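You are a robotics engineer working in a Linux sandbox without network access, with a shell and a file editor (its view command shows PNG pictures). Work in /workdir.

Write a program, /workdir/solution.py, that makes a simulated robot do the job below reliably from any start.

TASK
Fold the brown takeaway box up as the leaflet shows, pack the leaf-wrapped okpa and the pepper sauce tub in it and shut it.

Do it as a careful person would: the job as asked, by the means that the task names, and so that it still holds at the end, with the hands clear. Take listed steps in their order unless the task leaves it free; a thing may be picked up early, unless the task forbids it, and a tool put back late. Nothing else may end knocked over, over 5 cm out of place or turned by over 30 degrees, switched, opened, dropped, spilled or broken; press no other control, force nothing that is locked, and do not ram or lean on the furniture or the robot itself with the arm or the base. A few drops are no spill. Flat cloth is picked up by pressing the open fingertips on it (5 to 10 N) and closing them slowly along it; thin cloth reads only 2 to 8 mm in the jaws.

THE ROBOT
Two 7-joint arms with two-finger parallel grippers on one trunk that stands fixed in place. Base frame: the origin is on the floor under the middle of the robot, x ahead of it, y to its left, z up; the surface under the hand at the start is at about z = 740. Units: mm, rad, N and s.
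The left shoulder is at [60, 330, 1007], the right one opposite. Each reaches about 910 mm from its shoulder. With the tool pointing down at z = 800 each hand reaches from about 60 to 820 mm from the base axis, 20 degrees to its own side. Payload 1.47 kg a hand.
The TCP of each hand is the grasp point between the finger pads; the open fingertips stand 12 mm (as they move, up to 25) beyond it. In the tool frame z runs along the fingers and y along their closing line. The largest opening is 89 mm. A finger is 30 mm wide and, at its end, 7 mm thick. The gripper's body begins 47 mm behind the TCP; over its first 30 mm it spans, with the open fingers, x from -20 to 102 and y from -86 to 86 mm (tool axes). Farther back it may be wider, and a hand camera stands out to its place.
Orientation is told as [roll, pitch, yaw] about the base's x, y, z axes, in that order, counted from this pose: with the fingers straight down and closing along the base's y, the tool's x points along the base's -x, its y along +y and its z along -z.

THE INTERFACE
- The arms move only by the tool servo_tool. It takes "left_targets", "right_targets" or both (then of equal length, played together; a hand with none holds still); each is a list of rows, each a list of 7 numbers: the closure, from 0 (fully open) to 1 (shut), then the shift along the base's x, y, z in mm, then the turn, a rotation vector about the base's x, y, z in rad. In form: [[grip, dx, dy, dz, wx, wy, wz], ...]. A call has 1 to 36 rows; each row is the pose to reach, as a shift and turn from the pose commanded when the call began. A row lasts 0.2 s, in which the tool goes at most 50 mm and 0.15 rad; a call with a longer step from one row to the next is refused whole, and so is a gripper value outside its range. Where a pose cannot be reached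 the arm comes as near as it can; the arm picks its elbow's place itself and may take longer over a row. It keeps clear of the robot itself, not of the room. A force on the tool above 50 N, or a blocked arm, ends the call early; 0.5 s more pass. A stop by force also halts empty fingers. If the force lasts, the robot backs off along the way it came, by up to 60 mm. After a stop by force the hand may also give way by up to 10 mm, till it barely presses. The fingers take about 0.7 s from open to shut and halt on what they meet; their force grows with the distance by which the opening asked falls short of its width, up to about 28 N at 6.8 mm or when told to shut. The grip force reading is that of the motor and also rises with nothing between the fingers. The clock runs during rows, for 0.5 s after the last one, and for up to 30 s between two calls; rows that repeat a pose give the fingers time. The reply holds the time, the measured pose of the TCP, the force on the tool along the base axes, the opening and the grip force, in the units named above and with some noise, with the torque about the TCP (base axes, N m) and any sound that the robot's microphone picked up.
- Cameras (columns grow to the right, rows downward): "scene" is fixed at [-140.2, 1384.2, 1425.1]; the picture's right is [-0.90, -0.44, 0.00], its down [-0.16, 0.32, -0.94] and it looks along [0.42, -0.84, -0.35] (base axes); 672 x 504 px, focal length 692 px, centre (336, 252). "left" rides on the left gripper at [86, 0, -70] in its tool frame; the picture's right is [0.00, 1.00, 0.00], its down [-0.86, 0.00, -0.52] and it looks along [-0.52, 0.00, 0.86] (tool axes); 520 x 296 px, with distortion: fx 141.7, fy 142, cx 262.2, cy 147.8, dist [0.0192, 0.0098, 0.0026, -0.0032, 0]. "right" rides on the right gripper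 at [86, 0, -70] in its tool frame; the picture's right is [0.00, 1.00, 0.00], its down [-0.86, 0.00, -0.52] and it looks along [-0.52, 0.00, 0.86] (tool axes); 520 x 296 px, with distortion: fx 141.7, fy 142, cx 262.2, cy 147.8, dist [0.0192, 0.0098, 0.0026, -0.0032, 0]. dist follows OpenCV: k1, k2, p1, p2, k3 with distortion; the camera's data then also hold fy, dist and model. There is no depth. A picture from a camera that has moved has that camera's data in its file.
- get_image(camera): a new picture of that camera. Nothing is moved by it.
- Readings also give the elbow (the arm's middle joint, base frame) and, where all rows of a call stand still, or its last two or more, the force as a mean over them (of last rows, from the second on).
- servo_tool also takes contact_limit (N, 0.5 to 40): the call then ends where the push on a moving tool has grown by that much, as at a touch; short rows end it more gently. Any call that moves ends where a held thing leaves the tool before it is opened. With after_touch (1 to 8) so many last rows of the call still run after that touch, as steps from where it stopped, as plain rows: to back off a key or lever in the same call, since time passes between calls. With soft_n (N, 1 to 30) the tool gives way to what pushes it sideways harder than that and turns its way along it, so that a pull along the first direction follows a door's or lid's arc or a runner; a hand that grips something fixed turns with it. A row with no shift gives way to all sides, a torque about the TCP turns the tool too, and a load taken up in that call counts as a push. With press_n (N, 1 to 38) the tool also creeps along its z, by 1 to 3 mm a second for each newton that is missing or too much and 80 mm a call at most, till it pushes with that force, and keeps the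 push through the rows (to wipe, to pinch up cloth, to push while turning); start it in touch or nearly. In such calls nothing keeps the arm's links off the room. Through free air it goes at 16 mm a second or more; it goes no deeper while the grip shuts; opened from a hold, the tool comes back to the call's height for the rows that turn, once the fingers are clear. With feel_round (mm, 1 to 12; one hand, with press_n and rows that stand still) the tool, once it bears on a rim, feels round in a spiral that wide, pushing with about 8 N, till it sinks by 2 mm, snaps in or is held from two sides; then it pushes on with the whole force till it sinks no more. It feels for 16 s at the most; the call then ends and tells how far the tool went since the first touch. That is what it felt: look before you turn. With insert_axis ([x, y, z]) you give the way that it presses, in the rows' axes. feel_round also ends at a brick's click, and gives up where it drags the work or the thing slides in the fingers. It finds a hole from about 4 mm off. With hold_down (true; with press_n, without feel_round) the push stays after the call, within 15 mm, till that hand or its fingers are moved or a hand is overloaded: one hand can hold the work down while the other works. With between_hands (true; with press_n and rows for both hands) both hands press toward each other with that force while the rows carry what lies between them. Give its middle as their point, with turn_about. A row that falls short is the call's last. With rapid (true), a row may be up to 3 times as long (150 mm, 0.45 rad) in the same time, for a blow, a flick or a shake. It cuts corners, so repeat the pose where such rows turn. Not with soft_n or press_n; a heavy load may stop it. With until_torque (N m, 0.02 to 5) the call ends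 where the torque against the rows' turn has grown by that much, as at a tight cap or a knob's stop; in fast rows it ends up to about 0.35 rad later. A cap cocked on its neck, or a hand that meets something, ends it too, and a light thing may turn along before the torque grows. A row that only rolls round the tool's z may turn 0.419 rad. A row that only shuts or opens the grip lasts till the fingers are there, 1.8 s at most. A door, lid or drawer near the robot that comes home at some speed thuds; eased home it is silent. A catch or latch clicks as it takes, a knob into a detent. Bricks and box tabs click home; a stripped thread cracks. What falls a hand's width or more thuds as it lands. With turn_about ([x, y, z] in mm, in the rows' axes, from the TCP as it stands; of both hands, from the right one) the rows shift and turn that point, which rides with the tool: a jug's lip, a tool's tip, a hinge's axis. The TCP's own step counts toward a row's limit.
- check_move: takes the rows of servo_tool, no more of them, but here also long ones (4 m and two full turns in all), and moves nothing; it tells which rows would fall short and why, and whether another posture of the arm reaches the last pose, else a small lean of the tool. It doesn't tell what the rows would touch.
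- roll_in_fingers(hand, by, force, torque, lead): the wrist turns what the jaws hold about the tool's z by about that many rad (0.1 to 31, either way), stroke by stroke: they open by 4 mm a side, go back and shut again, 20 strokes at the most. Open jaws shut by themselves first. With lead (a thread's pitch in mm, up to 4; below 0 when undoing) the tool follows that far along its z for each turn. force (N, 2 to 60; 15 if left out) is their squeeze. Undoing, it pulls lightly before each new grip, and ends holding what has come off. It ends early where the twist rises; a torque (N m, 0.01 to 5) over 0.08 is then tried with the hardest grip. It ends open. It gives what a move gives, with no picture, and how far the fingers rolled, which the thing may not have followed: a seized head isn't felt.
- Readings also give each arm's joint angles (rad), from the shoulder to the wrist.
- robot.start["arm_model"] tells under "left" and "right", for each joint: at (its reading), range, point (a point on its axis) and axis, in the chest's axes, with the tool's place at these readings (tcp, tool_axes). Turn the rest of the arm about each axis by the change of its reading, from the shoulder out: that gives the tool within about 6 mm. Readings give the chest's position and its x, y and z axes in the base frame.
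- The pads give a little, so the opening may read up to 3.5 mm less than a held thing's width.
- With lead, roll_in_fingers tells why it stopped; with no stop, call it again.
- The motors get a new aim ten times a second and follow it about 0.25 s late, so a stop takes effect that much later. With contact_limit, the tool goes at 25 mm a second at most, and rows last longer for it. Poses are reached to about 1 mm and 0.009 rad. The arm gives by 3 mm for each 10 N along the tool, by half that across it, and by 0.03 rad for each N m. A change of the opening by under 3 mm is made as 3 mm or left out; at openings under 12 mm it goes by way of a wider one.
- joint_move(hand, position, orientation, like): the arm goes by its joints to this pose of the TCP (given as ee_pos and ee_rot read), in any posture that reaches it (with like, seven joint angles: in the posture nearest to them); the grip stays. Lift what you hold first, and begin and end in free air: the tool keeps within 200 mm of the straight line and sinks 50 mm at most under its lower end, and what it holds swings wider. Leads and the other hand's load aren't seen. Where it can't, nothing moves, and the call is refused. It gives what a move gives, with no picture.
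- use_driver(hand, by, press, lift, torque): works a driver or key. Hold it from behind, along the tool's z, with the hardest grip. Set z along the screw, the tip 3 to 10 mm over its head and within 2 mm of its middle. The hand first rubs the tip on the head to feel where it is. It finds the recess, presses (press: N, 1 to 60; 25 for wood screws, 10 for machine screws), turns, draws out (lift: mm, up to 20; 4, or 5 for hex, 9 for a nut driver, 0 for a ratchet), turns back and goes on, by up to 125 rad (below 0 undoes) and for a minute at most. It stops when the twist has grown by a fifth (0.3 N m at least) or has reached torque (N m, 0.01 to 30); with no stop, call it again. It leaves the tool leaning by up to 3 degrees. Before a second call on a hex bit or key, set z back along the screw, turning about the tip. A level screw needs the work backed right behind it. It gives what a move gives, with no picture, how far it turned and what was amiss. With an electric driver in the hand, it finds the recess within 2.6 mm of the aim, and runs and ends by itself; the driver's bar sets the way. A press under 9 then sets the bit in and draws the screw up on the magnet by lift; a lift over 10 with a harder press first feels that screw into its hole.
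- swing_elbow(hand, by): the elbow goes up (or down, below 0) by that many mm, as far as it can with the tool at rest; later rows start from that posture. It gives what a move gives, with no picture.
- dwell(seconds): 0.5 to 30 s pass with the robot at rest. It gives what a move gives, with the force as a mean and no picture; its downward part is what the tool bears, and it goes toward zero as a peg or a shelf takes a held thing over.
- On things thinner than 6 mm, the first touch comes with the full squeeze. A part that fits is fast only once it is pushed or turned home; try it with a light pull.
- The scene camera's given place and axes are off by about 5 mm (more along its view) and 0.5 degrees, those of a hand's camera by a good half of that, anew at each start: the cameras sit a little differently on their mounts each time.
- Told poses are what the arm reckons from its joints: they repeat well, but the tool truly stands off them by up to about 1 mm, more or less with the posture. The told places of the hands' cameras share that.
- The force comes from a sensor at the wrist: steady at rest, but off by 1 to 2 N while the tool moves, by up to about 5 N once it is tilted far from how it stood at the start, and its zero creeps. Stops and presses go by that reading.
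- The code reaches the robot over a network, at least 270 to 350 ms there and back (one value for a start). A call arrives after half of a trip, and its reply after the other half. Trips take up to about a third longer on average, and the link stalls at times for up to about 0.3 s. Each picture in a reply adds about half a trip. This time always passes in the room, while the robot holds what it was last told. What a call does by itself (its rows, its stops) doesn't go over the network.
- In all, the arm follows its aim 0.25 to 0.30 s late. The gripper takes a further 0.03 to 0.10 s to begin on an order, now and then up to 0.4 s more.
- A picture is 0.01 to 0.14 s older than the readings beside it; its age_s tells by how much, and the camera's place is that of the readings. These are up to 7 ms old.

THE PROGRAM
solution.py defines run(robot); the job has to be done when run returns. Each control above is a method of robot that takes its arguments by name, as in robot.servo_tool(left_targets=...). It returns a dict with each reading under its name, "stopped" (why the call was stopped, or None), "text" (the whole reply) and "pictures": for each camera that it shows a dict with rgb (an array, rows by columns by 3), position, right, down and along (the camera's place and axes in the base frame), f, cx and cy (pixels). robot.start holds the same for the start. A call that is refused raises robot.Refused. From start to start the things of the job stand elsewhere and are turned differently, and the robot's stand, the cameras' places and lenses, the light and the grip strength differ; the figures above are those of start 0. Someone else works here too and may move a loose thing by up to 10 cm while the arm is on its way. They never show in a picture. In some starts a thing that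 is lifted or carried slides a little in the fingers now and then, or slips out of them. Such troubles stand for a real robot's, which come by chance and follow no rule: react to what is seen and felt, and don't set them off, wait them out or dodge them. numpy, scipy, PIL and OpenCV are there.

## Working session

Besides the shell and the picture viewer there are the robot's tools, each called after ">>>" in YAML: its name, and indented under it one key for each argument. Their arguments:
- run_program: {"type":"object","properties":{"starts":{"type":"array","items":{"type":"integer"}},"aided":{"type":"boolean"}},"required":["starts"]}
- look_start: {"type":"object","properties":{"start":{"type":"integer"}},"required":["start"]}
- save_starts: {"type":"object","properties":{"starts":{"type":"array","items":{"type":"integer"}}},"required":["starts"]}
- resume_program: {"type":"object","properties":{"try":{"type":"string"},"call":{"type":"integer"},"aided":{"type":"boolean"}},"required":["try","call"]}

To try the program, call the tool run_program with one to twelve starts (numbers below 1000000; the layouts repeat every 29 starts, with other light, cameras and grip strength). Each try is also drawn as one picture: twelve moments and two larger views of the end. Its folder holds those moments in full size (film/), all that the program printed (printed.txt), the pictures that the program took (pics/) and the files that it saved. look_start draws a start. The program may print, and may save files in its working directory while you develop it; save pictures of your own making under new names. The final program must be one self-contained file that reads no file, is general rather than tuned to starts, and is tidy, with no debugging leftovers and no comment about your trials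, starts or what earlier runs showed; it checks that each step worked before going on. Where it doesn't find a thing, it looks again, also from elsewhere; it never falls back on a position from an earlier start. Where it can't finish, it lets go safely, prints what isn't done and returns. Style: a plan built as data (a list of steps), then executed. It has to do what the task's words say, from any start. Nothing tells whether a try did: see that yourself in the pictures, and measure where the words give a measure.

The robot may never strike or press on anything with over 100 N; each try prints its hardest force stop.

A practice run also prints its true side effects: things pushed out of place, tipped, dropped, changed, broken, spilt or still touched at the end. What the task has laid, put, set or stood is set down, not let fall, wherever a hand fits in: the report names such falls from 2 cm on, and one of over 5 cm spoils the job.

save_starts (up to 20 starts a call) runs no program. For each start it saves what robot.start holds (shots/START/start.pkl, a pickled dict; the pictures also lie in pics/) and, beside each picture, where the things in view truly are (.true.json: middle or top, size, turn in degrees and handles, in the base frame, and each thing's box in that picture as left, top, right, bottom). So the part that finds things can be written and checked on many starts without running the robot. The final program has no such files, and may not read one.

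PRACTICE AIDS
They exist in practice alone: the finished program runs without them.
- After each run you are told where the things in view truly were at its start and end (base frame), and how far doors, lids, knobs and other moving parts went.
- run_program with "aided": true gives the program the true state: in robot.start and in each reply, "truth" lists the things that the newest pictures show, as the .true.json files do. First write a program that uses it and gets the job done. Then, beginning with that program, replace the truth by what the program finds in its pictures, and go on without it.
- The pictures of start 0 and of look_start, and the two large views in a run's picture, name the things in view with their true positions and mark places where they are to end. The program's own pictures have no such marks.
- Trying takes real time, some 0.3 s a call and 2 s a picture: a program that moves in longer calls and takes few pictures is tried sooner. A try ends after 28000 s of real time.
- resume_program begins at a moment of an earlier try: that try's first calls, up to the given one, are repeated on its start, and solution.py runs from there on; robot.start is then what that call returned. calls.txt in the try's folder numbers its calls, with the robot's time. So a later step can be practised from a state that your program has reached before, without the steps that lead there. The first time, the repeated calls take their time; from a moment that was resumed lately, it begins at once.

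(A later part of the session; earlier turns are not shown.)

>>> run_program:
  starts: [1021,1024,1027,1028,1029,1031,1035,1038,1040,1041]
  aided: true

```text
start 1021: the program ran to its end; ended at 1233 s after 508 calls; force stops 0; side effects: none; picture: runs/090_start1021/film.png
truly, at the start (base frame, mm): brown takeaway box middle [364.0, 241.0, 741.0], turned -99.0 degrees; leaf-wrapped okpa middle [407.0, -24.0, 765.0], turned -60.0 degrees; brown takeaway box inside top [366.0, 241.0, 743.0], turned -99.0 degrees; pepper sauce tub middle [330.0, -64.0, 764.0], turned -63.0 degrees; serving board middle [370.0, -43.0, 744.0], turned -63.0 degrees; brown takeaway box left side middle [382.0, 356.0, 741.0], turned to 0.0 degrees (shut 90.0, open 0.0); brown takeaway box left back ear middle [482.0, 341.0, 741.0], turned to 0.0 degrees (shut 90.0, open 0.0); brown takeaway box back wall middle [465.0, 226.0, 741.0], turned to -0.0 degrees (shut 90.0, open 0.0); brown takeaway box right back ear middle [447.0, 111.0, 741.0], turned to 0.0 degrees (shut 90.0, open 0.0); brown takeaway box right side middle [347.0, 126.0, 741.0], turned to 0.0 degrees (shut 90.0, open 0.0); brown takeaway box left front ear middle [281.0, 372.0, 741.0], turned to -0.0 degrees (shut 90.0, open 0.0); brown takeaway box front wall middle [264.0, 256.0, 741.0], turned to -0.0 degrees (shut 90.0, open 0.0); brown takeaway box left lid wing middle [579.0, 315.0, 741.0], turned to 0.0 degrees (shut 90.0, open 0.0); brown takeaway box right lid wing middle [547.0, 106.0, 741.0], turned to 0.0 degrees (shut 90.0, open 0.0); brown takeaway box lid middle [560.0, 211.0, 741.0], turned to 0.0 degrees (shut 90.0, open 0.0); brown takeaway box wall top middle [236.0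, 261.0, 741.0], turned to -0.0 degrees (shut 90.0, open 0.0)
truly, at the end (base frame, mm): serving board middle [370.0, -43.0, 744.0], turned -63.0 degrees; box leaflet middle [716.0, -114.0, 873.0], turned -93.0 degrees; brown takeaway box left back ear middle [437.0, 255.0, 767.0], turned to 89.4 degrees (shut 90.0, open 0.0); brown takeaway box back wall middle [500.0, 242.0, 767.0], turned to 87.4 degrees (shut 90.0, open 0.0); brown takeaway box wall top middle [460.0, 96.0, 792.0], turned to 85.6 degrees (shut 90.0, open 0.0); brown takeaway box lid middle [481.0, 174.0, 793.0], turned to 91.4 degrees (shut 90.0, open 0.0); brown takeaway box front wall middle [459.0, 93.0, 767.0], turned to 89.4 degrees (shut 90.0, open 0.0); brown takeaway box inner wall middle [461.0, 100.0, 767.0], turned to 93.6 degrees (shut 90.0, open 0.0); brown takeaway box left lid wing middle [398.0, 194.0, 774.0], turned to 93.7 degrees (shut 90.0, open 0.0); brown takeaway box left side middle [391.0, 192.0, 767.0], turned to 89.3 degrees (shut 90.0, open 0.0); brown takeaway box right side middle [568.0, 143.0, 767.0], turned to 89.3 degrees (shut 90.0, open 0.0)
truly, parts that move: brown takeaway box left side turns from 90 (shut) to 0 (open) degrees: 0 at the start, 0 to 143.6 on the way, 89.3 at the end; brown takeaway box left back ear turns from 90 (shut) to 0 (open) degrees: 0 at the start, -20.6 to 149.3 on the way, 89.4 at the end; brown takeaway box back wall turns from 90 (shut) to 0 (open) degrees: -0 at the start, -0.3 to 90.5 on the way, 87.4 at the end; brown takeaway box right back ear turns from 90 (shut) to 0 (open) degrees: 0 at the start, -17.1 to 146.4 on the way, 89.4 at the end; brown takeaway box right side turns from 90 (shut) to 0 (open) degrees: 0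 at the start, 0 to 142.3 on the way, 89.3 at the end; brown takeaway box left front ear turns from 90 (shut) to 0 (open) degrees: -0 at the start, -20.6 to 150.8 on the way, 89.6 at the end; brown takeaway box front wall turns from 90 (shut) to 0 (open) degrees: -0 at the start, -0.2 to 90.6 on the way, 89.4 at the end; brown takeaway box left lid wing turns from 90 (shut) to 0 (open) degrees: 0 at the start, 0 to 158 on the way, 93.7 at the end
While trying to set the tray down: the box has moved
While trying to pack the sauce tub: the sauce tub has moved
t=1233 {'BW': 87, 'FW': 89, 'IW': 94, 'LBE': 89, 'LFE': 90, 'LLW': 94, 'LS': 89, 'L': 91, 'LF': 88, 'RBE': 89, 'RFE': 90, 'RLW': 96, 'RS': 89, 'WT': 86}

start 1024: the program ran to its end; ended at 1054 s after 417 calls; force stops 0; side effects: none; picture: runs/090_start1024/film.png
truly, at the start (base frame, mm): brown takeaway box middle [428.0, 228.0, 741.0], turned -57.0 degrees; leaf-wrapped okpa middle [408.0, -102.0, 765.0], turned 97.0 degrees; brown takeaway box inside top [430.0, 228.0, 743.0], turned -57.0 degrees; pepper sauce tub middle [494.0, -96.0, 764.0], turned 94.0 degrees; brown takeaway box left lid wing middle [539.0, 427.0, 741.0], turned to 0.0 degrees (shut 90.0, open 0.0); brown takeaway box left back ear middle [449.0, 380.0, 741.0], turned to 0.0 degrees (shut 90.0, open 0.0); brown takeaway box lid middle [594.0, 336.0, 741.0], turned to 0.0 degrees (shut 90.0, open 0.0); brown takeaway box back wall middle [514.0, 283.0, 741.0], turned to -0.0 degrees (shut 90.0, open 0.0); brown takeaway box left side middle [364.0, 325.0, 741.0], turned to 0.0 degrees (shut 90.0, open 0.0); serving board middle [450.0, -99.0, 744.0], turned 94.0 degrees; brown takeaway box lid flap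 middle [671.0, 387.0, 741.0], turned to 0.0 degrees (shut 90.0, open 0.0); brown takeaway box right front ear middle [407.0, 74.0, 741.0], turned to -0.0 degrees (shut 90.0, open 0.0); brown takeaway box right lid wing middle [655.0, 250.0, 741.0], turned to 0.0 degrees (shut 90.0, open 0.0); brown takeaway box right back ear middle [577.0, 186.0, 741.0], turned to 0.0 degrees (shut 90.0, open 0.0); brown takeaway box left front ear middle [279.0, 269.0, 741.0], turned to -0.0 degrees (shut 90.0, open 0.0); brown takeaway box right side middle [493.0, 130.0, 741.0], turned to 0.0 degrees (shut 90.0, open 0.0)
truly, at the end (base frame, mm): serving board middle [450.0, -99.0, 744.0], turned 94.0 degrees; brown takeaway box wall top middle [434.0, 32.0, 792.0], turned to 86.5 degrees (shut 90.0, open 0.0); brown takeaway box front wall middle [434.0, 29.0, 767.0], turned to 89.4 degrees (shut 90.0, open 0.0); brown takeaway box inner wall middle [434.0, 36.0, 767.0], turned to 92.7 degrees (shut 90.0, open 0.0); brown takeaway box lid flap middle [435.0, 40.0, 768.0], turned to 86.3 degrees (shut 90.0, open 0.0); box leaflet middle [732.0, -185.0, 873.0], turned -89.0 degrees; brown takeaway box lid middle [442.0, 112.0, 790.0], turned to 93.4 degrees (shut 90.0, open 0.0); brown takeaway box back wall middle [448.0, 182.0, 767.0], turned to 87.6 degrees (shut 90.0, open 0.0); brown takeaway box right side middle [532.0, 96.0, 767.0], turned to 89.6 degrees (shut 90.0, open 0.0); brown takeaway box left lid wing middle [357.0, 117.0, 771.0], turned to 95.9 degrees (shut 90.0, open 0.0); brown takeaway box left side middle [350.0, 114.0, 767.0], turned to 89.6 degrees (shut 90.0, open 0.0); yellow t-shirt middle [600.0, 794.0, 775.0], its own corners (two of the hem,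 then the upper outer ends) [[595.0, 713.0, 742.0], [577.0, 789.0, 741.0], [698.0, 810.0, 741.0], [527.0, 733.0, 743.0]], the middle of its top edge [653.0, 886.0, 742.0], 17% lying open
truly, parts that move: brown takeaway box left lid wing turns from 90 (shut) to 0 (open) degrees: 0 at the start, 0 to 161.2 on the way, 95.9 at the end; brown takeaway box left back ear turns from 90 (shut) to 0 (open) degrees: 0 at the start, -27.8 to 146.9 on the way, 89.4 at the end; brown takeaway box lid turns from 90 (shut) to 0 (open) degrees: 0 at the start, -0.5 to 93.4 on the way, 93.4 at the end; brown takeaway box back wall turns from 90 (shut) to 0 (open) degrees: -0 at the start, -0.4 to 90.5 on the way, 87.6 at the end; brown takeaway box left side turns from 90 (shut) to 0 (open) degrees: 0 at the start, 0 to 146.1 on the way, 89.6 at the end; brown takeaway box lid flap turns from 90 (shut) to 0 (open) degrees: 0 at the start, 0 to 126.5 on the way, 86.3 at the end; brown takeaway box right front ear turns from 90 (shut) to 0 (open) degrees: -0 at the start, -16.8 to 147.8 on the way, 89.6 at the end; brown takeaway box right lid wing turns from 90 (shut) to 0 (open) degrees: 0 at the start, 0 to 160.1 on the way, 95.2 at the end
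t=1054 {'BW': 88, 'FW': 89, 'IW': 93, 'LBE': 89, 'LFE': 90, 'LLW': 96, 'LS': 90, 'L': 93, 'LF': 86, 'RBE': 89, 'RFE': 90, 'RLW': 95, 'RS': 90, 'WT': 86}

start 1027: the program ran to its end; ended at 1039 s after 413 calls; force stops 0; side effects: none; picture: runs/090_start1027/film.png
truly, at the start (base frame, mm): brown takeaway box middle [466.0, 180.0, 741.0], turned -72.0 degrees; leaf-wrapped okpa middle [428.0, -210.0, 765.0], turned 169.0 degrees; brown takeaway box inside top [467.0, 181.0, 743.0], turned -72.0 degrees; pepper sauce tub middle [450.0, -125.0, 764.0], turned 166.0 degrees; serving board middle [439.0, -169.0, 744.0], turned 166.0 degrees; brown takeaway box right front ear middle [404.0, 38.0, 741.0], turned to -0.0 degrees (shut 90.0, open 0.0); brown takeaway box left side middle [430.0, 291.0, 741.0], turned to 0.0 degrees (shut 90.0, open 0.0); brown takeaway box left front ear middle [332.0, 259.0, 741.0], turned to -0.0 degrees (shut 90.0, open 0.0); brown takeaway box front wall middle [369.0, 149.0, 741.0], turned to -0.0 degrees (shut 90.0, open 0.0); brown takeaway box right side middle [502.0, 69.0, 741.0], turned to 0.0 degrees (shut 90.0, open 0.0); brown takeaway box wall top middle [342.0, 140.0, 741.0], turned to -0.0 degrees (shut 90.0, open 0.0); brown takeaway box inner wall middle [315.0, 131.0, 741.0], turned to -0.0 degrees (shut 90.0, open 0.0); brown takeaway box left back ear middle [526.0, 322.0, 741.0], turned to 0.0 degrees (shut 90.0, open 0.0); brown takeaway box back wall middle [563.0, 212.0, 741.0], turned to -0.0 degrees (shut 90.0, open 0.0); brown takeaway box right back ear middle [598.0, 101.0, 741.0], turned to 0.0 degrees (shut 90.0, open 0.0); brown takeaway box lid middle [654.0, 242.0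, 741.0], turned to 0.0 degrees (shut 90.0, open 0.0)
truly, at the end (base frame, mm): serving board middle [439.0, -169.0, 744.0], turned 166.0 degrees; brown takeaway box wall top middle [432.0, 33.0, 792.0], turned to 83.2 degrees (shut 90.0, open 0.0); brown takeaway box front wall middle [432.0, 29.0, 767.0], turned to 89.5 degrees (shut 90.0, open 0.0); brown takeaway box inner wall middle [433.0, 36.0, 768.0], turned to 95.9 degrees (shut 90.0, open 0.0); brown takeaway box lid middle [441.0, 113.0, 793.0], turned to 91.3 degrees (shut 90.0, open 0.0); brown takeaway box right side middle [531.0, 96.0, 767.0], turned to 89.3 degrees (shut 90.0, open 0.0); brown takeaway box back wall middle [449.0, 183.0, 767.0], turned to 87.4 degrees (shut 90.0, open 0.0); brown takeaway box left lid wing middle [356.0, 119.0, 774.0], turned to 95.3 degrees (shut 90.0, open 0.0); brown takeaway box left side middle [349.0, 116.0, 767.0], turned to 89.3 degrees (shut 90.0, open 0.0); box leaflet middle [818.0, -227.0, 873.0], turned -92.0 degrees
truly, parts that move: brown takeaway box right front ear turns from 90 (shut) to 0 (open) degrees: -0 at the start, -18.5 to 151.1 on the way, 89.6 at the end; brown takeaway box left side turns from 90 (shut) to 0 (open) degrees: 0 at the start, 0 to 145 on the way, 89.3 at the end; brown takeaway box left front ear turns from 90 (shut) to 0 (open) degrees: -0 at the start, -24.7 to 150.5 on the way, 89.6 at the end; brown takeaway box front wall turns from 90 (shut) to 0 (open) degrees: -0 at the start, -0.2 to 90.5 on the way, 89.5 at the end; brown takeaway box right side turns from 90 (shut) to 0 (open) degrees: 0 at the start, 0 to 142.8 on the way, 89.3 at the end; brown takeaway box wall top turns from 90 (shut) to 0 (open)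 degrees: -0 at the start, -0 to 88.1 on the way, 83.2 at the end; brown takeaway box inner wall turns from 90 (shut) to 0 (open) degrees: -0 at the start, -0 to 126.8 on the way, 95.9 at the end; brown takeaway box left back ear turns from 90 (shut) to 0 (open) degrees: 0 at the start, -24.7 to 150.3 on the way, 89.4 at the end
t=1038 {'BW': 87, 'FW': 90, 'IW': 96, 'LBE': 89, 'LFE': 90, 'LLW': 95, 'LS': 89, 'L': 91, 'LF': 88, 'RBE': 89, 'RFE': 90, 'RLW': 95, 'RS': 89, 'WT': 83}

start 1028: the program ran to its end; ended at 1040 s after 415 calls; force stops 0; side effects: none; picture: runs/090_start1028/film.png
truly, at the start (base frame, mm): brown takeaway box middle [441.0, 136.0, 741.0], turned -101.0 degrees; leaf-wrapped okpa middle [283.0, -168.0, 765.0], turned 87.0 degrees; brown takeaway box inside top [442.0, 135.0, 743.0], turned -101.0 degrees; pepper sauce tub middle [370.0, -178.0, 764.0], turned 84.0 degrees; box leaflet middle [684.0, -302.0, 873.0], turned -93.0 degrees; serving board middle [325.0, -173.0, 744.0], turned 84.0 degrees; brown takeaway box left side middle [464.0, 250.0, 741.0], turned to 0.0 degrees (shut 90.0, open 0.0); brown takeaway box front wall middle [341.0, 156.0, 741.0], turned to -0.0 degrees (shut 90.0, open 0.0); brown takeaway box left front ear middle [363.0, 270.0, 741.0], turned to -0.0 degrees (shut 90.0, open 0.0); brown takeaway box wall top middle [313.0, 161.0, 741.0], turned to -0.0 degrees (shut 90.0, open 0.0); brown takeaway box inner wall middle [286.0, 167.0, 741.0], turned to -0.0 degrees (shut 90.0, open 0.0); brown takeaway box back wall middle [541.0, 115.0, 741.0], turned to -0.0 degrees (shut 90.0, open 0.0); brown takeaway box left back ear middle [563.0, 230.0, 741.0], turned to 0.0 degrees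 (shut 90.0, open 0.0); brown takeaway box right side middle [418.0, 21.0, 741.0], turned to 0.0 degrees (shut 90.0, open 0.0); brown takeaway box right front ear middle [317.0, 42.0, 741.0], turned to -0.0 degrees (shut 90.0, open 0.0); brown takeaway box right back ear middle [517.0, 1.0, 741.0], turned to 0.0 degrees (shut 90.0, open 0.0)
truly, at the end (base frame, mm): brown takeaway box middle [439.0, 102.0, 741.0], turned -5.0 degrees; brown takeaway box wall top middle [432.0, 29.0, 792.0], turned to 84.1 degrees (shut 90.0, open 0.0); serving board middle [325.0, -173.0, 744.0], turned 84.0 degrees; brown takeaway box front wall middle [431.0, 26.0, 767.0], turned to 89.5 degrees (shut 90.0, open 0.0); box leaflet middle [684.0, -302.0, 873.0], turned -93.0 degrees; brown takeaway box inner wall middle [432.0, 33.0, 768.0], turned to 95.0 degrees (shut 90.0, open 0.0); brown takeaway box lid middle [439.0, 109.0, 792.0], turned to 91.9 degrees (shut 90.0, open 0.0); brown takeaway box right side middle [530.0, 93.0, 767.0], turned to 89.4 degrees (shut 90.0, open 0.0); brown takeaway box back wall middle [446.0, 179.0, 767.0], turned to 87.4 degrees (shut 90.0, open 0.0); brown takeaway box left lid wing middle [355.0, 114.0, 773.0], turned to 96.3 degrees (shut 90.0, open 0.0); brown takeaway box left back ear middle [382.0, 181.0, 767.0], turned to 89.4 degrees (shut 90.0, open 0.0); brown takeaway box left side middle [347.0, 111.0, 767.0], turned to 89.4 degrees (shut 90.0, open 0.0)
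truly, parts that move: brown takeaway box left side turns from 90 (shut) to 0 (open) degrees: 0 at the start, 0 to 145.1 on the way, 89.4 at the end; brown takeaway box front wall turns from 90 (shut) to 0 (open) degrees: -0 at the start, -0.2 to 90.5 on the way, 89.5 at the end; brown takeaway box left front ear turns from 90 (shut) to 0 (open) degrees: -0 at the start, -24.8 to 149.1 on the way, 89.6 at the end; brown takeaway box wall top turns from 90 (shut) to 0 (open) degrees: -0 at the start, -0 to 87.8 on the way, 84.1 at the end; brown takeaway box inner wall turns from 90 (shut) to 0 (open) degrees: -0 at the start, -0 to 127.5 on the way, 95 at the end; brown takeaway box back wall turns from 90 (shut) to 0 (open) degrees: -0 at the start, -0.2 to 90.5 on the way, 87.4 at the end; brown takeaway box left back ear turns from 90 (shut) to 0 (open) degrees: 0 at the start, -24.8 to 147.8 on the way, 89.4 at the end; brown takeaway box right side turns from 90 (shut) to 0 (open) degrees: 0 at the start, 0 to 143.3 on the way, 89.4 at the end
t=1040 {'BW': 87, 'FW': 90, 'IW': 95, 'LBE': 89, 'LFE': 90, 'LLW': 96, 'LS': 89, 'L': 92, 'LF': 88, 'RBE': 89, 'RFE': 90, 'RLW': 95, 'RS': 89, 'WT': 84}

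start 1029: the program ran to its end; ended at 1113 s after 445 calls; force stops 0; side effects: none; picture: runs/090_start1029/film.png
truly, at the start (base frame, mm): brown takeaway box middle [521.0, 270.0, 741.0], turned -96.0 degrees; leaf-wrapped okpa middle [467.0, -46.0, 765.0], turned -3.0 degrees; brown takeaway box inside top [523.0, 270.0, 743.0], turned -96.0 degrees; pepper sauce tub middle [458.0, -133.0, 764.0], turned -6.0 degrees; brown takeaway box left side middle [533.0, 386.0, 741.0], turned to 0.0 degrees (shut 90.0, open 0.0); brown takeaway box left front ear middle [431.0, 396.0, 741.0], turned to -0.0 degrees (shut 90.0, open 0.0); brown takeaway box left back ear middle [633.0, 376.0, 741.0], turned to 0.0 degrees (shut 90.0, open 0.0); brown takeaway box front wall middle [420.0, 280.0, 741.0], turned to -0.0 degrees (shut 90.0, open 0.0); brown takeaway box wall top middle [392.0, 283.0, 741.0], turned to -0.0 degrees (shut 90.0, open 0.0); brown takeaway box inner wall middle [364.0, 286.0, 741.0], turned to -0.0 degrees (shut 90.0, open 0.0); brown takeaway box back wall middle [622.0, 260.0, 741.0], turned to -0.0 degrees (shut 90.0, open 0.0); serving board middle [463.0, -88.0, 744.0], turned -6.0 degrees; brown takeaway box left lid wing middle [732.0, 356.0, 741.0], turned to 0.0 degrees (shut 90.0, open 0.0); brown takeaway box right side middle [510.0, 154.0, 741.0], turned to 0.0 degrees (shut 90.0, open 0.0); brown takeaway box right front ear middle [408.0, 164.0, 741.0], turned to -0.0 degrees (shut 90.0, open 0.0); brown takeaway box lid middle [719.0, 250.0, 741.0], turned to 0.0 degrees (shut 90.0, open 0.0)
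truly, at the end (base frame, mm): serving board middle [463.0, -88.0, 744.0], turned -6.0 degrees; brown takeaway box wall top middle [434.0, 56.0, 792.0], turned to 85.7 degrees (shut 90.0, open 0.0); brown takeaway box front wall middle [434.0, 53.0, 767.0], turned to 89.4 degrees (shut 90.0, open 0.0); brown takeaway box inner wall middle [435.0, 60.0, 767.0], turned to 93.5 degrees (shut 90.0, open 0.0); brown takeaway box lid flap middle [435.0, 65.0, 768.0], turned to 86.2 degrees (shut 90.0, open 0.0); brown takeaway box back wall middle [448.0, 207.0, 767.0], turned to 87.6 degrees (shut 90.0, open 0.0); brown takeaway box lid middle [442.0, 137.0, 790.0], turned to 93.5 degrees (shut 90.0, open 0.0); brown takeaway box right side middle [532.0, 121.0, 767.0], turned to 89.5 degrees (shut 90.0, open 0.0); brown takeaway box left lid wing middle [357.0, 141.0, 771.0], turned to 96.2 degrees (shut 90.0, open 0.0); brown takeaway box left side middle [350.0, 138.0, 767.0], turned to 89.5 degrees (shut 90.0, open 0.0); box leaflet middle [832.0, -107.0, 873.0], turned -80.0 degrees
truly, parts that move: brown takeaway box left side turns from 90 (shut) to 0 (open) degrees: 0 at the start, 0 to 144.5 on the way, 89.5 at the end; brown takeaway box left front ear turns from 90 (shut) to 0 (open) degrees: -0 at the start, -23.2 to 151 on the way, 89.6 at the end; brown takeaway box left back ear turns from 90 (shut) to 0 (open) degrees: 0 at the start, -23.2 to 150.6 on the way, 89.4 at the end; brown takeaway box front wall turns from 90 (shut) to 0 (open) degrees: -0 at the start, -0.2 to 90.5 on the way, 89.4 at the end; brown takeaway box wall top turns from 90 (shut) to 0 (open) degrees: -0 at the start, -0 to 88.2 on the way, 85.7 at the end; brown takeaway box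 inner wall turns from 90 (shut) to 0 (open) degrees: -0 at the start, -0 to 127.7 on the way, 93.5 at the end; brown takeaway box back wall turns from 90 (shut) to 0 (open) degrees: -0 at the start, -0.7 to 90.5 on the way, 87.6 at the end; brown takeaway box left lid wing turns from 90 (shut) to 0 (open) degrees: 0 at the start, 0 to 161.6 on the way, 96.2 at the end
t=1112 {'BW': 88, 'FW': 89, 'IW': 94, 'LBE': 89, 'LFE': 90, 'LLW': 96, 'LS': 90, 'L': 94, 'LF': 86, 'RBE': 89, 'RFE': 90, 'RLW': 96, 'RS': 90, 'WT': 86}

start 1031: the program ran to its end; ended at 1155 s after 456 calls; force stops 0; side effects: none; picture: runs/090_start1031/film.png
truly, at the start (base frame, mm): brown takeaway box middle [406.0, 77.0, 741.0], turned -5.0 degrees; leaf-wrapped okpa middle [502.0, -212.0, 765.0], turned -78.0 degrees; brown takeaway box inside top [406.0, 79.0, 743.0], turned -5.0 degrees; pepper sauce tub middle [416.0, -226.0, 764.0], turned -81.0 degrees; brown takeaway box back wall middle [415.0, 178.0, 741.0], turned to -0.0 degrees (shut 90.0, open 0.0); brown takeaway box right back ear middle [531.0, 167.0, 741.0], turned to 0.0 degrees (shut 90.0, open 0.0); serving board middle [461.0, -219.0, 744.0], turned -81.0 degrees; brown takeaway box right side middle [522.0, 67.0, 741.0], turned to 0.0 degrees (shut 90.0, open 0.0); brown takeaway box lid middle [424.0, 274.0, 741.0], turned to 0.0 degrees (shut 90.0, open 0.0); brown takeaway box left back ear middle [299.0, 188.0, 741.0], turned to 0.0 degrees (shut 90.0, open 0.0); brown takeaway box right lid wing middle [530.0, 268.0, 741.0], turned to 0.0 degrees (shut 90.0, open 0.0); brown takeaway box left side middle [290.0, 87.0, 741.0], turned to 0.0 degrees (shut 90.0, open 0.0); brown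 takeaway box inner wall middle [392.0, -80.0, 741.0], turned to -0.0 degrees (shut 90.0, open 0.0); brown takeaway box front wall middle [397.0, -24.0, 741.0], turned to -0.0 degrees (shut 90.0, open 0.0); brown takeaway box right front ear middle [513.0, -35.0, 741.0], turned to -0.0 degrees (shut 90.0, open 0.0); brown takeaway box wall top middle [394.0, -53.0, 741.0], turned to -0.0 degrees (shut 90.0, open 0.0)
truly, at the end (base frame, mm): serving board middle [461.0, -219.0, 744.0], turned -81.0 degrees; brown takeaway box wall top middle [432.0, 27.0, 792.0], turned to 87.9 degrees (shut 90.0, open 0.0); brown takeaway box front wall middle [431.0, 24.0, 767.0], turned to 89.4 degrees (shut 90.0, open 0.0); brown takeaway box inner wall middle [432.0, 31.0, 767.0], turned to 91.3 degrees (shut 90.0, open 0.0); brown takeaway box lid flap middle [432.0, 35.0, 769.0], turned to 86.6 degrees (shut 90.0, open 0.0); yellow t-shirt middle [600.0, 694.0, 775.0], its own corners (two of the hem, then the upper outer ends) [[595.0, 614.0, 742.0], [577.0, 689.0, 741.0], [698.0, 711.0, 741.0], [527.0, 634.0, 743.0]], the middle of its top edge [652.0, 786.0, 742.0], 17% lying open; brown takeaway box lid middle [440.0, 107.0, 791.0], turned to 93.1 degrees (shut 90.0, open 0.0); brown takeaway box right side middle [530.0, 91.0, 767.0], turned to 89.4 degrees (shut 90.0, open 0.0); box leaflet middle [788.0, -190.0, 873.0], turned -109.0 degrees; brown takeaway box back wall middle [447.0, 178.0, 767.0], turned to 87.5 degrees (shut 90.0, open 0.0); brown takeaway box left lid wing middle [355.0, 113.0, 772.0], turned to 95.9 degrees (shut 90.0, open 0.0); brown takeaway box left side middle [348.0, 109.0, 767.0], turned to 89.4 degrees (shut 90.0, open 0.0)
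truly, parts that move: brown takeaway box back wall turns from 90 (shut) to 0 (open) degrees: -0 at the start, -0.4 to 90.5 on the way, 87.5 at the end; brown takeaway box right back ear turns from 90 (shut) to 0 (open) degrees: 0 at the start, -10 to 149.8 on the way, 89.4 at the end; brown takeaway box right side turns from 90 (shut) to 0 (open) degrees: 0 at the start, 0 to 139.4 on the way, 89.4 at the end; brown takeaway box lid turns from 90 (shut) to 0 (open) degrees: 0 at the start, -0.5 to 93.1 on the way, 93.1 at the end; brown takeaway box left back ear turns from 90 (shut) to 0 (open) degrees: 0 at the start, -25.7 to 147.2 on the way, 89.4 at the end; brown takeaway box right lid wing turns from 90 (shut) to 0 (open) degrees: 0 at the start, 0 to 159.8 on the way, 94.9 at the end; brown takeaway box left side turns from 90 (shut) to 0 (open) degrees: 0 at the start, 0 to 145.4 on the way, 89.4 at the end; brown takeaway box inner wall turns from 90 (shut) to 0 (open) degrees: -0 at the start, -0 to 125.9 on the way, 91.3 at the end
While trying to raise the front wall and lock it: the tabs do not click home
t=1154 {'BW': 88, 'FW': 89, 'IW': 91, 'LBE': 89, 'LFE': 90, 'LLW': 96, 'LS': 89, 'L': 93, 'LF': 87, 'RBE': 89, 'RFE': 90, 'RLW': 95, 'RS': 89, 'WT': 88}

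start 1035: the program ran to its end; ended at 1097 s after 430 calls; force stops 0; side effects: none; picture: runs/090_start1035/film.png
truly, at the start (base frame, mm): brown takeaway box middle [411.0, 222.0, 741.0], turned -59.0 degrees; leaf-wrapped okpa middle [367.0, -87.0, 765.0], turned -25.0 degrees; brown takeaway box inside top [412.0, 223.0, 743.0], turned -59.0 degrees; pepper sauce tub middle [326.0, -164.0, 764.0], turned -28.0 degrees; brown takeaway box left back ear middle [437.0, 374.0, 741.0], turned to 0.0 degrees (shut 90.0, open 0.0); serving board middle [347.0, -124.0, 744.0], turned -28.0 degrees; brown takeaway box left side middle [350.0, 322.0, 741.0], turned to 0.0 degrees (shut 90.0, open 0.0); brown takeaway box back wall middle [498.0, 275.0, 741.0], turned to -0.0 degrees (shut 90.0, open 0.0); brown takeaway box left lid wing middle [528.0, 417.0, 741.0], turned to 0.0 degrees (shut 90.0, open 0.0); brown takeaway box lid middle [580.0, 324.0, 741.0], turned to 0.0 degrees (shut 90.0, open 0.0); box leaflet middle [703.0, -167.0, 873.0], turned -86.0 degrees; brown takeaway box right front ear middle [383.0, 69.0, 741.0], turned to -0.0 degrees (shut 90.0, open 0.0); brown takeaway box left front ear middle [263.0, 269.0, 741.0], turned to -0.0 degrees (shut 90.0, open 0.0); brown takeaway box front wall middle [323.0, 170.0, 741.0], turned to -0.0 degrees (shut 90.0, open 0.0); brown takeaway box right back ear middle [557.0, 175.0, 741.0], turned to 0.0 degrees (shut 90.0, open 0.0); brown takeaway box right side middle [471.0, 122.0, 741.0], turned to 0.0 degrees (shut 90.0, open 0.0)
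truly, at the end (base frame, mm): serving board middle [347.0, -124.0, 744.0], turned -28.0 degrees; brown takeaway box wall top middle [431.0, 31.0, 792.0], turned to 86.2 degrees (shut 90.0, open 0.0); box leaflet middle [703.0, -167.0, 873.0], turned -86.0 degrees; brown takeaway box front wall middle [430.0, 28.0, 767.0], turned to 89.4 degrees (shut 90.0, open 0.0); brown takeaway box lid flap middle [431.0, 39.0, 773.0], turned to 87.9 degrees (shut 90.0, open 0.0); brown takeaway box inner wall middle [431.0, 35.0, 767.0], turned to 93.0 degrees (shut 90.0, open 0.0); brown takeaway box lid middle [438.0, 111.0, 793.0], turned to 91.6 degrees (shut 90.0, open 0.0); brown takeaway box right side middle [529.0, 96.0, 767.0], turned to 89.4 degrees (shut 90.0, open 0.0); brown takeaway box back wall middle [444.0, 182.0, 767.0], turned to 87.4 degrees (shut 90.0, open 0.0); brown takeaway box left lid wing middle [353.0, 115.0, 774.0], turned to 95.9 degrees (shut 90.0, open 0.0); brown takeaway box left side middle [346.0, 112.0, 767.0], turned to 89.4 degrees (shut 90.0, open 0.0); yellow t-shirt middle [550.0, 794.0, 775.0], its own corners (two of the hem, then the upper outer ends) [[545.0, 714.0, 742.0], [527.0, 789.0, 741.0], [648.0, 811.0, 741.0], [477.0, 734.0, 743.0]], the middle of its top edge [602.0, 886.0, 742.0], 17% lying open
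truly, parts that move: brown takeaway box left back ear turns from 90 (shut) to 0 (open) degrees: 0 at the start, -24 to 152.8 on the way, 89.4 at the end; brown takeaway box left side turns from 90 (shut) to 0 (open) degrees: 0 at the start, 0 to 144.8 on the way, 89.4 at the end; brown takeaway box back wall turns from 90 (shut) to 0 (open) degrees: -0 at the start, -0.3 to 90.5 on the way, 87.4 at the end; brown takeaway box left lid wing turns from 90 (shut) to 0 (open) degrees: 0 at the start, 0 to 161 on the way, 95.9 at the end; brown takeaway box lid turns from 90 (shut) to 0 (open) degrees: 0 at the start, -0.3 to 91.6 on the way, 91.6 at the end; brown takeaway box right front ear turns from 90 (shut) to 0 (open) degrees: -0 at the start, -22.1 to 151.7 on the way, 89.6 at the end; brown takeaway box left front ear turns from 90 (shut) to 0 (open) degrees: -0 at the start, -24 to 148.4 on the way, 89.6 at the end; brown takeaway box front wall turns from 90 (shut) to 0 (open) degrees: -0 at the start, -0.2 to 90.5 on the way, 89.4 at the end
t=1097 {'BW': 87, 'FW': 89, 'IW': 93, 'LBE': 89, 'LFE': 90, 'LLW': 96, 'LS': 89, 'L': 92, 'LF': 88, 'RBE': 89, 'RFE': 90, 'RLW': 96, 'RS': 89, 'WT': 86}

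start 1038: the program ran to its end; ended at 1012 s after 413 calls; force stops 0; side effects: none; picture: runs/090_start1038/film.png
truly, at the start (base frame, mm): brown takeaway box middle [443.0, 225.0, 741.0], turned -105.0 degrees; leaf-wrapped okpa middle [455.0, -119.0, 765.0], turned -148.0 degrees; brown takeaway box inside top [445.0, 225.0, 743.0], turned -105.0 degrees; pepper sauce tub middle [412.0, -43.0, 764.0], turned -151.0 degrees; serving board middle [434.0, -83.0, 744.0], turned -151.0 degrees; brown takeaway box front wall middle [345.0, 252.0, 741.0], turned to -0.0 degrees (shut 90.0, open 0.0); brown takeaway box wall top middle [317.0, 260.0, 741.0], turned to -0.0 degrees (shut 90.0, open 0.0); brown takeaway box inner wall middle [290.0, 267.0, 741.0], turned to -0.0 degrees (shut 90.0, open 0.0); brown takeaway box left front ear middle [375.0, 365.0, 741.0], turned to -0.0 degrees (shut 90.0, open 0.0); brown takeaway box right back ear middle [510.0, 86.0, 741.0], turned to 0.0 degrees (shut 90.0, open 0.0); brown takeaway box left side middle [474.0, 338.0, 741.0], turned to 0.0 degrees (shut 90.0, open 0.0); brown takeaway box right side middle [412.0, 113.0, 741.0], turned to 0.0 degrees (shut 90.0, open 0.0); brown takeaway box right lid wing middle [609.0, 70.0, 741.0], turned to 0.0 degrees (shut 90.0, open 0.0); brown takeaway box right front ear middle [313.0, 140.0, 741.0], turned to -0.0 degrees (shut 90.0, open 0.0); box leaflet middle [758.0, -213.0, 873.0], turned -79.0 degrees; brown takeaway box back wall middle [541.0, 199.0, 741.0], turned to -0.0 degrees (shut 90.0, open 0.0)
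truly, at the end (base frame, mm): serving board middle [434.0, -83.0, 744.0], turned -151.0 degrees; brown takeaway box wall top middle [447.0, 73.0, 792.0], turned to 83.2 degrees (shut 90.0, open 0.0); brown takeaway box front wall middle [447.0, 70.0, 767.0], turned to 89.5 degrees (shut 90.0, open 0.0); brown takeaway box back wall middle [435.0, 223.0, 767.0], turned to 88.5 degrees (shut 90.0, open 0.0); brown takeaway box inner wall middle [446.0, 77.0, 768.0], turned to 96.0 degrees (shut 90.0, open 0.0); brown takeaway box lid flap middle [446.0, 81.0, 767.0], turned to 86.9 degrees (shut 90.0, open 0.0); box leaflet middle [758.0, -213.0, 873.0], turned -79.0 degrees; brown takeaway box lid middle [440.0, 152.0, 789.0], turned to 93.1 degrees (shut 90.0, open 0.0); brown takeaway box right side middle [532.0, 153.0, 767.0], turned to 89.4 degrees (shut 90.0, open 0.0); brown takeaway box left side middle [350.0, 139.0, 767.0], turned to 89.4 degrees (shut 90.0, open 0.0); yellow t-shirt middle [600.0, 794.0, 775.0], its own corners (two of the hem, then the upper outer ends) [[595.0, 713.0, 742.0], [577.0, 789.0, 741.0], [698.0, 810.0, 741.0], [527.0, 733.0, 743.0]], the middle of its top edge [653.0, 886.0, 742.0], 17% lying open
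truly, parts that move: brown takeaway box front wall turns from 90 (shut) to 0 (open) degrees: -0 at the start, -0.2 to 90.6 on the way, 89.5 at the end; brown takeaway box wall top turns from 90 (shut) to 0 (open) degrees: -0 at the start, -0 to 88.1 on the way, 83.2 at the end; brown takeaway box inner wall turns from 90 (shut) to 0 (open) degrees: -0 at the start, -0 to 126.4 on the way, 96 at the end; brown takeaway box left front ear turns from 90 (shut) to 0 (open) degrees: -0 at the start, -20.2 to 150.5 on the way, 89.6 at the end; brown takeaway box right back ear turns from 90 (shut) to 0 (open) degrees: 0 at the start, -18.4 to 148.8 on the way, 89.5 at the end; brown takeaway box left side turns from 90 (shut) to 0 (open) degrees: 0 at the start, 0 to 143.4 on the way, 89.4 at the end; brown takeaway box right side turns from 90 (shut) to 0 (open) degrees: 0 at the start, 0 to 142.7 on the way, 89.4 at the end; brown takeaway box right lid wing turns from 90 (shut) to 0 (open) degrees: 0 at the start, 0 to 159.5 on the way, 95 at the end
t=1012 {'BW': 88, 'FW': 90, 'IW': 96, 'LBE': 90, 'LFE': 90, 'LLW': 95, 'LS': 89, 'L': 93, 'LF': 87, 'RBE': 90, 'RFE': 90, 'RLW': 95, 'RS': 89, 'WT': 83}

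start 1040: the program ran to its end; ended at 1467 s after 599 calls; force stops 0; side effects: none; picture: runs/090_start1040/film.png
truly, at the start (base frame, mm): brown takeaway box middle [392.0, 147.0, 741.0], turned -87.0 degrees; leaf-wrapped okpa middle [288.0, -135.0, 765.0], turned 103.0 degrees; brown takeaway box inside top [394.0, 147.0, 743.0], turned -87.0 degrees; pepper sauce tub middle [373.0, -119.0, 764.0], turned 100.0 degrees; box leaflet middle [561.0, -219.0, 873.0], turned -92.0 degrees; brown takeaway box left lid wing middle [588.0, 262.0, 741.0], turned to 0.0 degrees (shut 90.0, open 0.0); brown takeaway box left back ear middle [488.0, 268.0, 741.0], turned to 0.0 degrees (shut 90.0, open 0.0); brown takeaway box lid middle [590.0, 156.0, 741.0], turned to 0.0 degrees (shut 90.0, open 0.0); brown takeaway box back wall middle [494.0, 151.0, 741.0], turned to -0.0 degrees (shut 90.0, open 0.0); brown takeaway box lid flap middle [682.0, 160.0, 741.0], turned to 0.0 degrees (shut 90.0, open 0.0); serving board middle [329.0, -127.0, 744.0], turned 100.0 degrees; brown takeaway box left side middle [387.0, 263.0, 741.0], turned to 0.0 degrees (shut 90.0, open 0.0); brown takeaway box right lid wing middle [598.0, 50.0, 741.0], turned to 0.0 degrees (shut 90.0, open 0.0); brown takeaway box right side middle [397.0, 30.0, 741.0], turned to 0.0 degrees (shut 90.0, open 0.0); brown takeaway box right back ear middle [498.0, 35.0, 741.0], turned to 0.0 degrees (shut 90.0, open 0.0); brown takeaway box right front ear middle [295.0, 26.0, 741.0], turned to -0.0 degrees (shut 90.0, open 0.0)
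truly, at the end (base frame, mm): box leaflet middle [562.0, -219.0, 873.0], turned -93.0 degrees; serving board middle [329.0, -127.0, 744.0], turned 100.0 degrees; brown takeaway box wall top middle [427.0, 46.0, 792.0], turned to 86.7 degrees (shut 90.0, open 0.0); brown takeaway box inner wall middle [428.0, 49.0, 767.0], turned to 92.4 degrees (shut 90.0, open 0.0); brown takeaway box back wall middle [442.0, 196.0, 767.0], turned to 87.4 degrees (shut 90.0, open 0.0); brown takeaway box lid middle [435.0, 126.0, 793.0], turned to 91.5 degrees (shut 90.0, open 0.0); brown takeaway box right side middle [526.0, 109.0, 767.0], turned to 89.4 degrees (shut 90.0, open 0.0); yellow t-shirt middle [550.0, 794.0, 775.0], its own corners (two of the hem, then the upper outer ends) [[545.0, 713.0, 742.0], [527.0, 789.0, 741.0], [648.0, 810.0, 741.0], [477.0, 733.0, 743.0]], the middle of its top edge [603.0, 886.0, 742.0], 17% lying open; brown takeaway box left side middle [343.0, 128.0, 767.0], turned to 89.4 degrees (shut 90.0, open 0.0)
truly, parts that move: brown takeaway box left lid wing turns from 90 (shut) to 0 (open) degrees: 0 at the start, 0 to 161 on the way, 96 at the end; brown takeaway box left back ear turns from 90 (shut) to 0 (open) degrees: 0 at the start, -25 to 148.3 on the way, 89.4 at the end; brown takeaway box lid turns from 90 (shut) to 0 (open) degrees: 0 at the start, -0.4 to 91.5 on the way, 91.5 at the end; brown takeaway box back wall turns from 90 (shut) to 0 (open) degrees: -0 at the start, -0.7 to 90.5 on the way, 87.4 at the end; brown takeaway box lid flap turns from 90 (shut) to 0 (open) degrees: 0 at the start, 0 to 125.4 on the way, 88 at the end; brown takeaway box left side turns from 90 (shut) to 0 (open) degrees: 0 at the start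, 0 to 145.2 on the way, 89.4 at the end; brown takeaway box right lid wing turns from 90 (shut) to 0 (open) degrees: 0 at the start, 0 to 161.7 on the way, 96.5 at the end; brown takeaway box right side turns from 90 (shut) to 0 (open) degrees: 0 at the start, 0 to 143.6 on the way, 89.4 at the end
While trying to raise the front wall and lock it: the tabs do not click home
While trying to raise the front wall and lock it: the finger is not on the inner wall
While trying to raise the front wall and lock it: the finger is not on the inner wall
While trying to raise the front wall and lock it: the finger is not on the inner wall
While trying to raise the front wall and lock it: the finger is not on the inner wall
t=1467 {'BW': 87, 'FW': 89, 'IW': 92, 'LBE': 89, 'LFE': 90, 'LLW': 96, 'LS': 89, 'L': 92, 'LF': 88, 'RBE': 89, 'RFE': 90, 'RLW': 96, 'RS': 89, 'WT': 87}

start 1041: the program ran to its end; ended at 1048 s after 417 calls; force stops 0; side effects: none; picture: runs/090_start1041/film.png
truly, at the start (base frame, mm): brown takeaway box middle [415.0, 168.0, 741.0], turned -101.0 degrees; leaf-wrapped okpa middle [429.0, -120.0, 765.0], turned -103.0 degrees; brown takeaway box inside top [416.0, 167.0, 743.0], turned -101.0 degrees; pepper sauce tub middle [345.0, -96.0, 764.0], turned -106.0 degrees; box leaflet middle [728.0, -217.0, 873.0], turned -89.0 degrees; serving board middle [388.0, -108.0, 744.0], turned -106.0 degrees; brown takeaway box right lid wing middle [593.0, 26.0, 741.0], turned to 0.0 degrees (shut 90.0, open 0.0); brown takeaway box left side middle [436.0, 282.0, 741.0], turned to 0.0 degrees (shut 90.0, open 0.0); brown takeaway box right back ear middle [493.0, 34.0, 741.0], turned to 0.0 degrees (shut 90.0, open 0.0);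 brown takeaway box front wall middle [315.0, 186.0, 741.0], turned to -0.0 degrees (shut 90.0, open 0.0); brown takeaway box left front ear middle [336.0, 301.0, 741.0], turned to -0.0 degrees (shut 90.0, open 0.0); brown takeaway box wall top middle [287.0, 192.0, 741.0], turned to -0.0 degrees (shut 90.0, open 0.0); brown takeaway box back wall middle [515.0, 149.0, 741.0], turned to -0.0 degrees (shut 90.0, open 0.0); brown takeaway box left back ear middle [536.0, 263.0, 741.0], turned to 0.0 degrees (shut 90.0, open 0.0); brown takeaway box inner wall middle [259.0, 197.0, 741.0], turned to -0.0 degrees (shut 90.0, open 0.0); brown takeaway box right side middle [393.0, 53.0, 741.0], turned to 0.0 degrees (shut 90.0, open 0.0)
truly, at the end (base frame, mm): brown takeaway box middle [438.0, 101.0, 741.0], turned -6.0 degrees; serving board middle [388.0, -108.0, 744.0], turned -106.0 degrees; brown takeaway box wall top middle [430.0, 28.0, 792.0], turned to 86.4 degrees (shut 90.0, open 0.0); brown takeaway box front wall middle [430.0, 24.0, 767.0], turned to 89.4 degrees (shut 90.0, open 0.0); brown takeaway box lid flap middle [431.0, 36.0, 775.0], turned to 88.3 degrees (shut 90.0, open 0.0); brown takeaway box inner wall middle [430.0, 31.0, 767.0], turned to 92.8 degrees (shut 90.0, open 0.0); box leaflet middle [728.0, -217.0, 873.0], turned -89.0 degrees; brown takeaway box lid middle [438.0, 108.0, 793.0], turned to 91.1 degrees (shut 90.0, open 0.0); brown takeaway box right side middle [529.0, 91.0, 767.0], turned to 89.3 degrees (shut 90.0, open 0.0); brown takeaway box back wall middle [446.0, 178.0, 767.0], turned to 87.4 degrees (shut 90.0, open 0.0); brown takeaway box left lid wing middle [353.0, 113.0, 774.0], turned to 95.9 degrees (shut 90.0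, open 0.0); brown takeaway box left side middle [346.0, 110.0, 767.0], turned to 89.3 degrees (shut 90.0, open 0.0)
truly, parts that move: brown takeaway box right lid wing turns from 90 (shut) to 0 (open) degrees: 0 at the start, 0 to 158.8 on the way, 94.4 at the end; brown takeaway box left side turns from 90 (shut) to 0 (open) degrees: 0 at the start, 0 to 145.6 on the way, 89.3 at the end; brown takeaway box right back ear turns from 90 (shut) to 0 (open) degrees: 0 at the start, -19 to 148.3 on the way, 89.4 at the end; brown takeaway box front wall turns from 90 (shut) to 0 (open) degrees: -0 at the start, -0.2 to 90.5 on the way, 89.4 at the end; brown takeaway box left front ear turns from 90 (shut) to 0 (open) degrees: -0 at the start, -26.3 to 150.4 on the way, 89.6 at the end; brown takeaway box wall top turns from 90 (shut) to 0 (open) degrees: -0 at the start, -0 to 88.5 on the way, 86.4 at the end; brown takeaway box back wall turns from 90 (shut) to 0 (open) degrees: -0 at the start, -0.4 to 90.5 on the way, 87.4 at the end; brown takeaway box left back ear turns from 90 (shut) to 0 (open) degrees: 0 at the start, -26.3 to 148.2 on the way, 89.4 at the end
t=1048 {'BW': 87, 'FW': 89, 'IW': 93, 'LBE': 89, 'LFE': 90, 'LLW': 96, 'LS': 89, 'L': 91, 'LF': 88, 'RBE': 89, 'RFE': 90, 'RLW': 94, 'RS': 89, 'WT': 86}
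```

```bash
cd /workdir; for s in 1031 1040; do echo "#### $s"; awk '/^== step 3/{n++} /^== step 4/{exit} n>=1' runs/090_start$s/log.txt | sed -E 's/ j\[.*\]//; s/ ROOM-?[0-9]+//; s/ \{.*//' | grep -v ' J ' | cut -c1-130 | sed -n '14,200p' | head -${N:-62}; done
```

```text
#### 1031
   fit rl err 0.3,-0.9,-0.3 share 0.98 doubt 0.4 
173 s l:35,-0,5.6 g0
174 P l:36,-0,2.8 g0 F-8,7,30
175 P l:36,-1,2.8 g0 F-5,4,31
   fit r err 0.2,-1.0,-0.2 share 0.96 doubt 0.5 
177 s r:-166,0,7.8 g44
178 s r:-165,0,4.0 g44
179 s r:-166,0,3.2 g44
180 s r:-166,-0,2.5 g44
181 s r:-166,-0,2.5 g44 F1,0,2
182 s r:-166,0,2.1 g44 F-0,-1,4
183 P r:-158,1,8.4 g46 G4.7 F-10,-1,0 FW=2 IW=2 WT=2 box=487,205,10,t0
184 P r:-153,2,17.1 g49 G9.1 F-18,-2,5 FW=0 IW=11 WT=10 box=492,206,10,t0
185 P r:-149,1,22.8 g48 G8.8 F-16,1,7 IW=18 WT=15
186 P r:-143,1,29.1 g49 G9.3 F-16,1,11 IW=32 WT=13
187 s r:-123,1,47.1 g36 F-6,5,11 IW=72 WT=7
188 s r:-160,-7,97.6 g44 IW=35 WT=0
   fit r err -0.2,-1.2,-0.3 share 0.93 doubt 0.7 
190 s r:-203,-0,6.1 g0
191 s r:-102,-1,72.7 g0 F-3,-1,0 FW=50 IW=60 WT=8
192 s r:-51,-2,69.1 g0 F-1,0,3 FW=89 IW=63
193 s r:-75,-1,68.2 g51 F-0,0,3 FW=86 IW=66
194 s r:-74,-1,63.2 g51 F-1,0,3
195 s r:-58,-1,48.6 g45 F-1,-0,3 FW=90 IW=81 RFE=91 WT=13
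196 s r:-59,-1,41.9 g43 F-1,0,4 IW=96
197 s r:-58,-2,35.2 g41 F-1,-0,3 IW=108 WT=11
198 s r:-60,-1,31.2 g36 F-1,-0,6 IW=115
199 s r:-63,-1,28.3 g32 F-1,-2,9 IW=121 RS=85 WT=15
200 s r:-66,-1,24.6 g24 F-0,-0,7 IW=126 WT=24
201 s r:-69,-1,23.3 g18 F0,-6,4 IW=124 RS=87 WT=36
202 s r:-71,1,32.4 g15 F-2,-7,2 IW=122 WT=45
203 P r:-72,3,24.4 g12 F-9,-14,36 IW=106 WT=70
204 P r:-73,4,23.8 g12 F-8,-12,37
205 P r:-70,3,23.1 g16 F-8,-11,36 IW=108 LFE=91
206 P r:-73,4,23.3 g11 F-10,-12,34
207 P r:-70,4,23.6 g16 F-8,-9,35
208 P r:-73,3,23.3 g11 F-9,-10,37
209 P r:-71,4,23.4 g15 F-7,-7,36
210 s r:-73,5,26.7 g18 F-2,6,13 IW=103
211 s r:-70,-1,87.5 g21 FW=52 IW=73 LFE=89 RFE=87 RS=83 WT=39
   FAILED the tabs do not click home
212 s r:-69,-2,132.7 g21
213 s l:44,1,114.3 g0 ARMS11 box=490,208,9,t0
215 s r:-98,-367,290.2 g0
217 s l:-13,-3,169.7 g88
   fit l err 1.1,-1.4,-0.3 share 0.99 doubt 1.4  FW 51/52 WT 39/39 IW 73/73
== step 3 raise the front wall and lock it call 218 t=545
   chose [485. 205.  10.] RollFront{'hand': 'right', 'yaw': -90} room 15 0.1s
220 s r:-164,-0,102.2 g44
222 s l:36,-1,110.5 g0 F0,1,2
   fit rl err 1.5,-1.5,-0.1 share 0.95 doubt 0.4 
225 s l:37,-1,5.5 g0 F0,1,2
226 P l:37,-1,2.6 g0 F-8,6,30
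227 P l:37,-1,2.6 g0 F-3,3,29
   fit r err -0.9,-2.2,0.2 share 0.91 doubt 1.2 
229 s r:-92,-2,81.5 g0
230 s r:-86,-2,57.2 g0
231 s r:-111,-2,55.1 g50
232 s r:-110,-2,49.2 g50
233 s r:-104,-2,47.4 g42
234 s r:-59,-3,46.0 g43 F-3,-1,1 FW=87 RFE=89
235 s r:-59,-2,40.0 g43 F-2,1,0
#### 1040
   fit rl err -0.2,0.1,-0.1 share 0.99 doubt 0.3 
191 s l:35,0,6.1 g0
192 P l:36,-1,3.2 g0 F-9,6,30
193 P l:36,0,3.1 g0 F-5,3,31
   fit r err 0.9,1.1,0.1 share 0.98 doubt 0.5 
195 s r:-167,1,6.5 g44
196 s r:-167,1,2.9 g44
197 s r:-167,1,2.4 g44 F-1,-1,2
198 P r:-157,1,10.1 g47 G5.0 F-10,-2,0 FW=2 IW=3 WT=3
199 P r:-153,-1,15.6 g49 G8.9 F-17,-2,3 FW=0 IW=10 WT=9 box=492,206,9,t0
200 P r:-148,2,25.2 g48 G8.2 F-15,1,7 IW=22 WT=15
201 P r:-145,2,27.3 g49 G9.2 F-15,2,9 IW=28
202 s r:-123,1,47.5 g36 F-5,5,10 IW=73 WT=7
203 s r:-160,-6,97.9 g44 IW=36 WT=0
   fit r err 0.3,0.2,-0.4 share 1.0 doubt 0.8 
205 s r:-203,2,6.3 g0
206 s r:-103,1,72.9 g0 F-2,-0,1 FW=48 IW=62 WT=9
207 s r:-51,1,68.8 g0 F-1,0,2 FW=87 IW=67
208 s r:-75,1,67.7 g50 F0,-0,2 IW=65 LS=86
209 s r:-76,1,62.7 g51 F0,0,3
210 s r:-58,1,48.1 g45 F-1,-1,3 FW=90 IW=82 LFE=90 RFE=90 WT=13
211 s r:-57,1,42.0 g43 F-1,-0,3 IW=96
212 s r:-58,1,35.5 g40 F0,0,3 IW=108 WT=11
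213 s r:-60,0,28.5 g36 F-0,-1,3 IW=121
214 s r:-62,0,23.9 g31 F2,1,0 IW=129 stopped in row 4 (right hand): the held thing left the tool; the commanded pose is now the me
215 s r:-65,1,22.7 g25 F2,-1,5 WT=21
216 s r:-69,-0,21.4 g18 F2,-5,2 IW=125 WT=37
217 s r:-70,3,33.4 g15 F-1,-5,-0 IW=122 LS=88 WT=45
218 P r:-72,6,24.1 g13 F-8,-12,37 IW=106 RS=88 WT=69
219 P r:-72,6,23.6 g12 F-8,-11,36
220 P r:-70,7,23.5 g16 F-9,-10,37
221 P r:-72,7,23.5 g12 F-8,-11,38
222 P r:-70,8,23.5 g15 F-8,-8,36
223 P r:-72,7,23.3 g12 F-7,-7,38
224 P r:-70,7,23.6 g15 F-8,-6,36 IW=108
225 s r:-72,9,26.9 g18 F-2,9,11 IW=103
226 s r:-68,1,84.7 g21 FW=52 IW=74 LFE=88 RFE=87 RS=86 WT=39
   FAILED the tabs do not click home
227 s r:-66,-0,129.8 g21
228 s l:44,2,112.5 g0 box=490,207,9,t0
230 s r:-99,-368,290.2 g0
232 s l:-12,-1,170.0 g88
   fit l err 0.1,0.3,-0.1 share 1.0 doubt 0.6  FW 53/52 WT 33/39 IW 80/74
== step 3 raise the front wall and lock it call 233 t=577
   chose [485. 205.  10.] RollFront{'hand': 'right', 'yaw': -90} room 15 0.0s
235 s r:-165,1,101.9 g44
237 s l:36,1,111.1 g0
   fit rl err 0.4,-0.2,0.2 share 0.93 doubt 0.4 
240 s l:36,1,6.1 g0
241 P l:36,-0,3.2 g0 F-9,7,31
242 P l:35,1,3.2 g0 F-3,2,31 box=492,206,9,t0
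   fit r err -0.1,-0.7,0.3 share 0.93 doubt 1.1 
244 s r:-91,-1,80.5 g0
245 s r:-85,-1,56.6 g0
246 s r:-110,-1,55.1 g50
247 s r:-109,-1,49.9 g50
248 s r:-104,-1,47.3 g42
249 s r:-60,-1,46.0 g42 F-3,1,-0 FW=87 RFE=89
250 s r:-59,-1,40.1 g42 F-2,-0,-0
251 s r:-60,-1,34.6 g40 F-2,0,1 IW=80 WT=42
252 s r:-62,-0,28.4 g36 IW=89 WT=46
253 s r:-64,-1,22.9 g29 IW=98 WT=49
```

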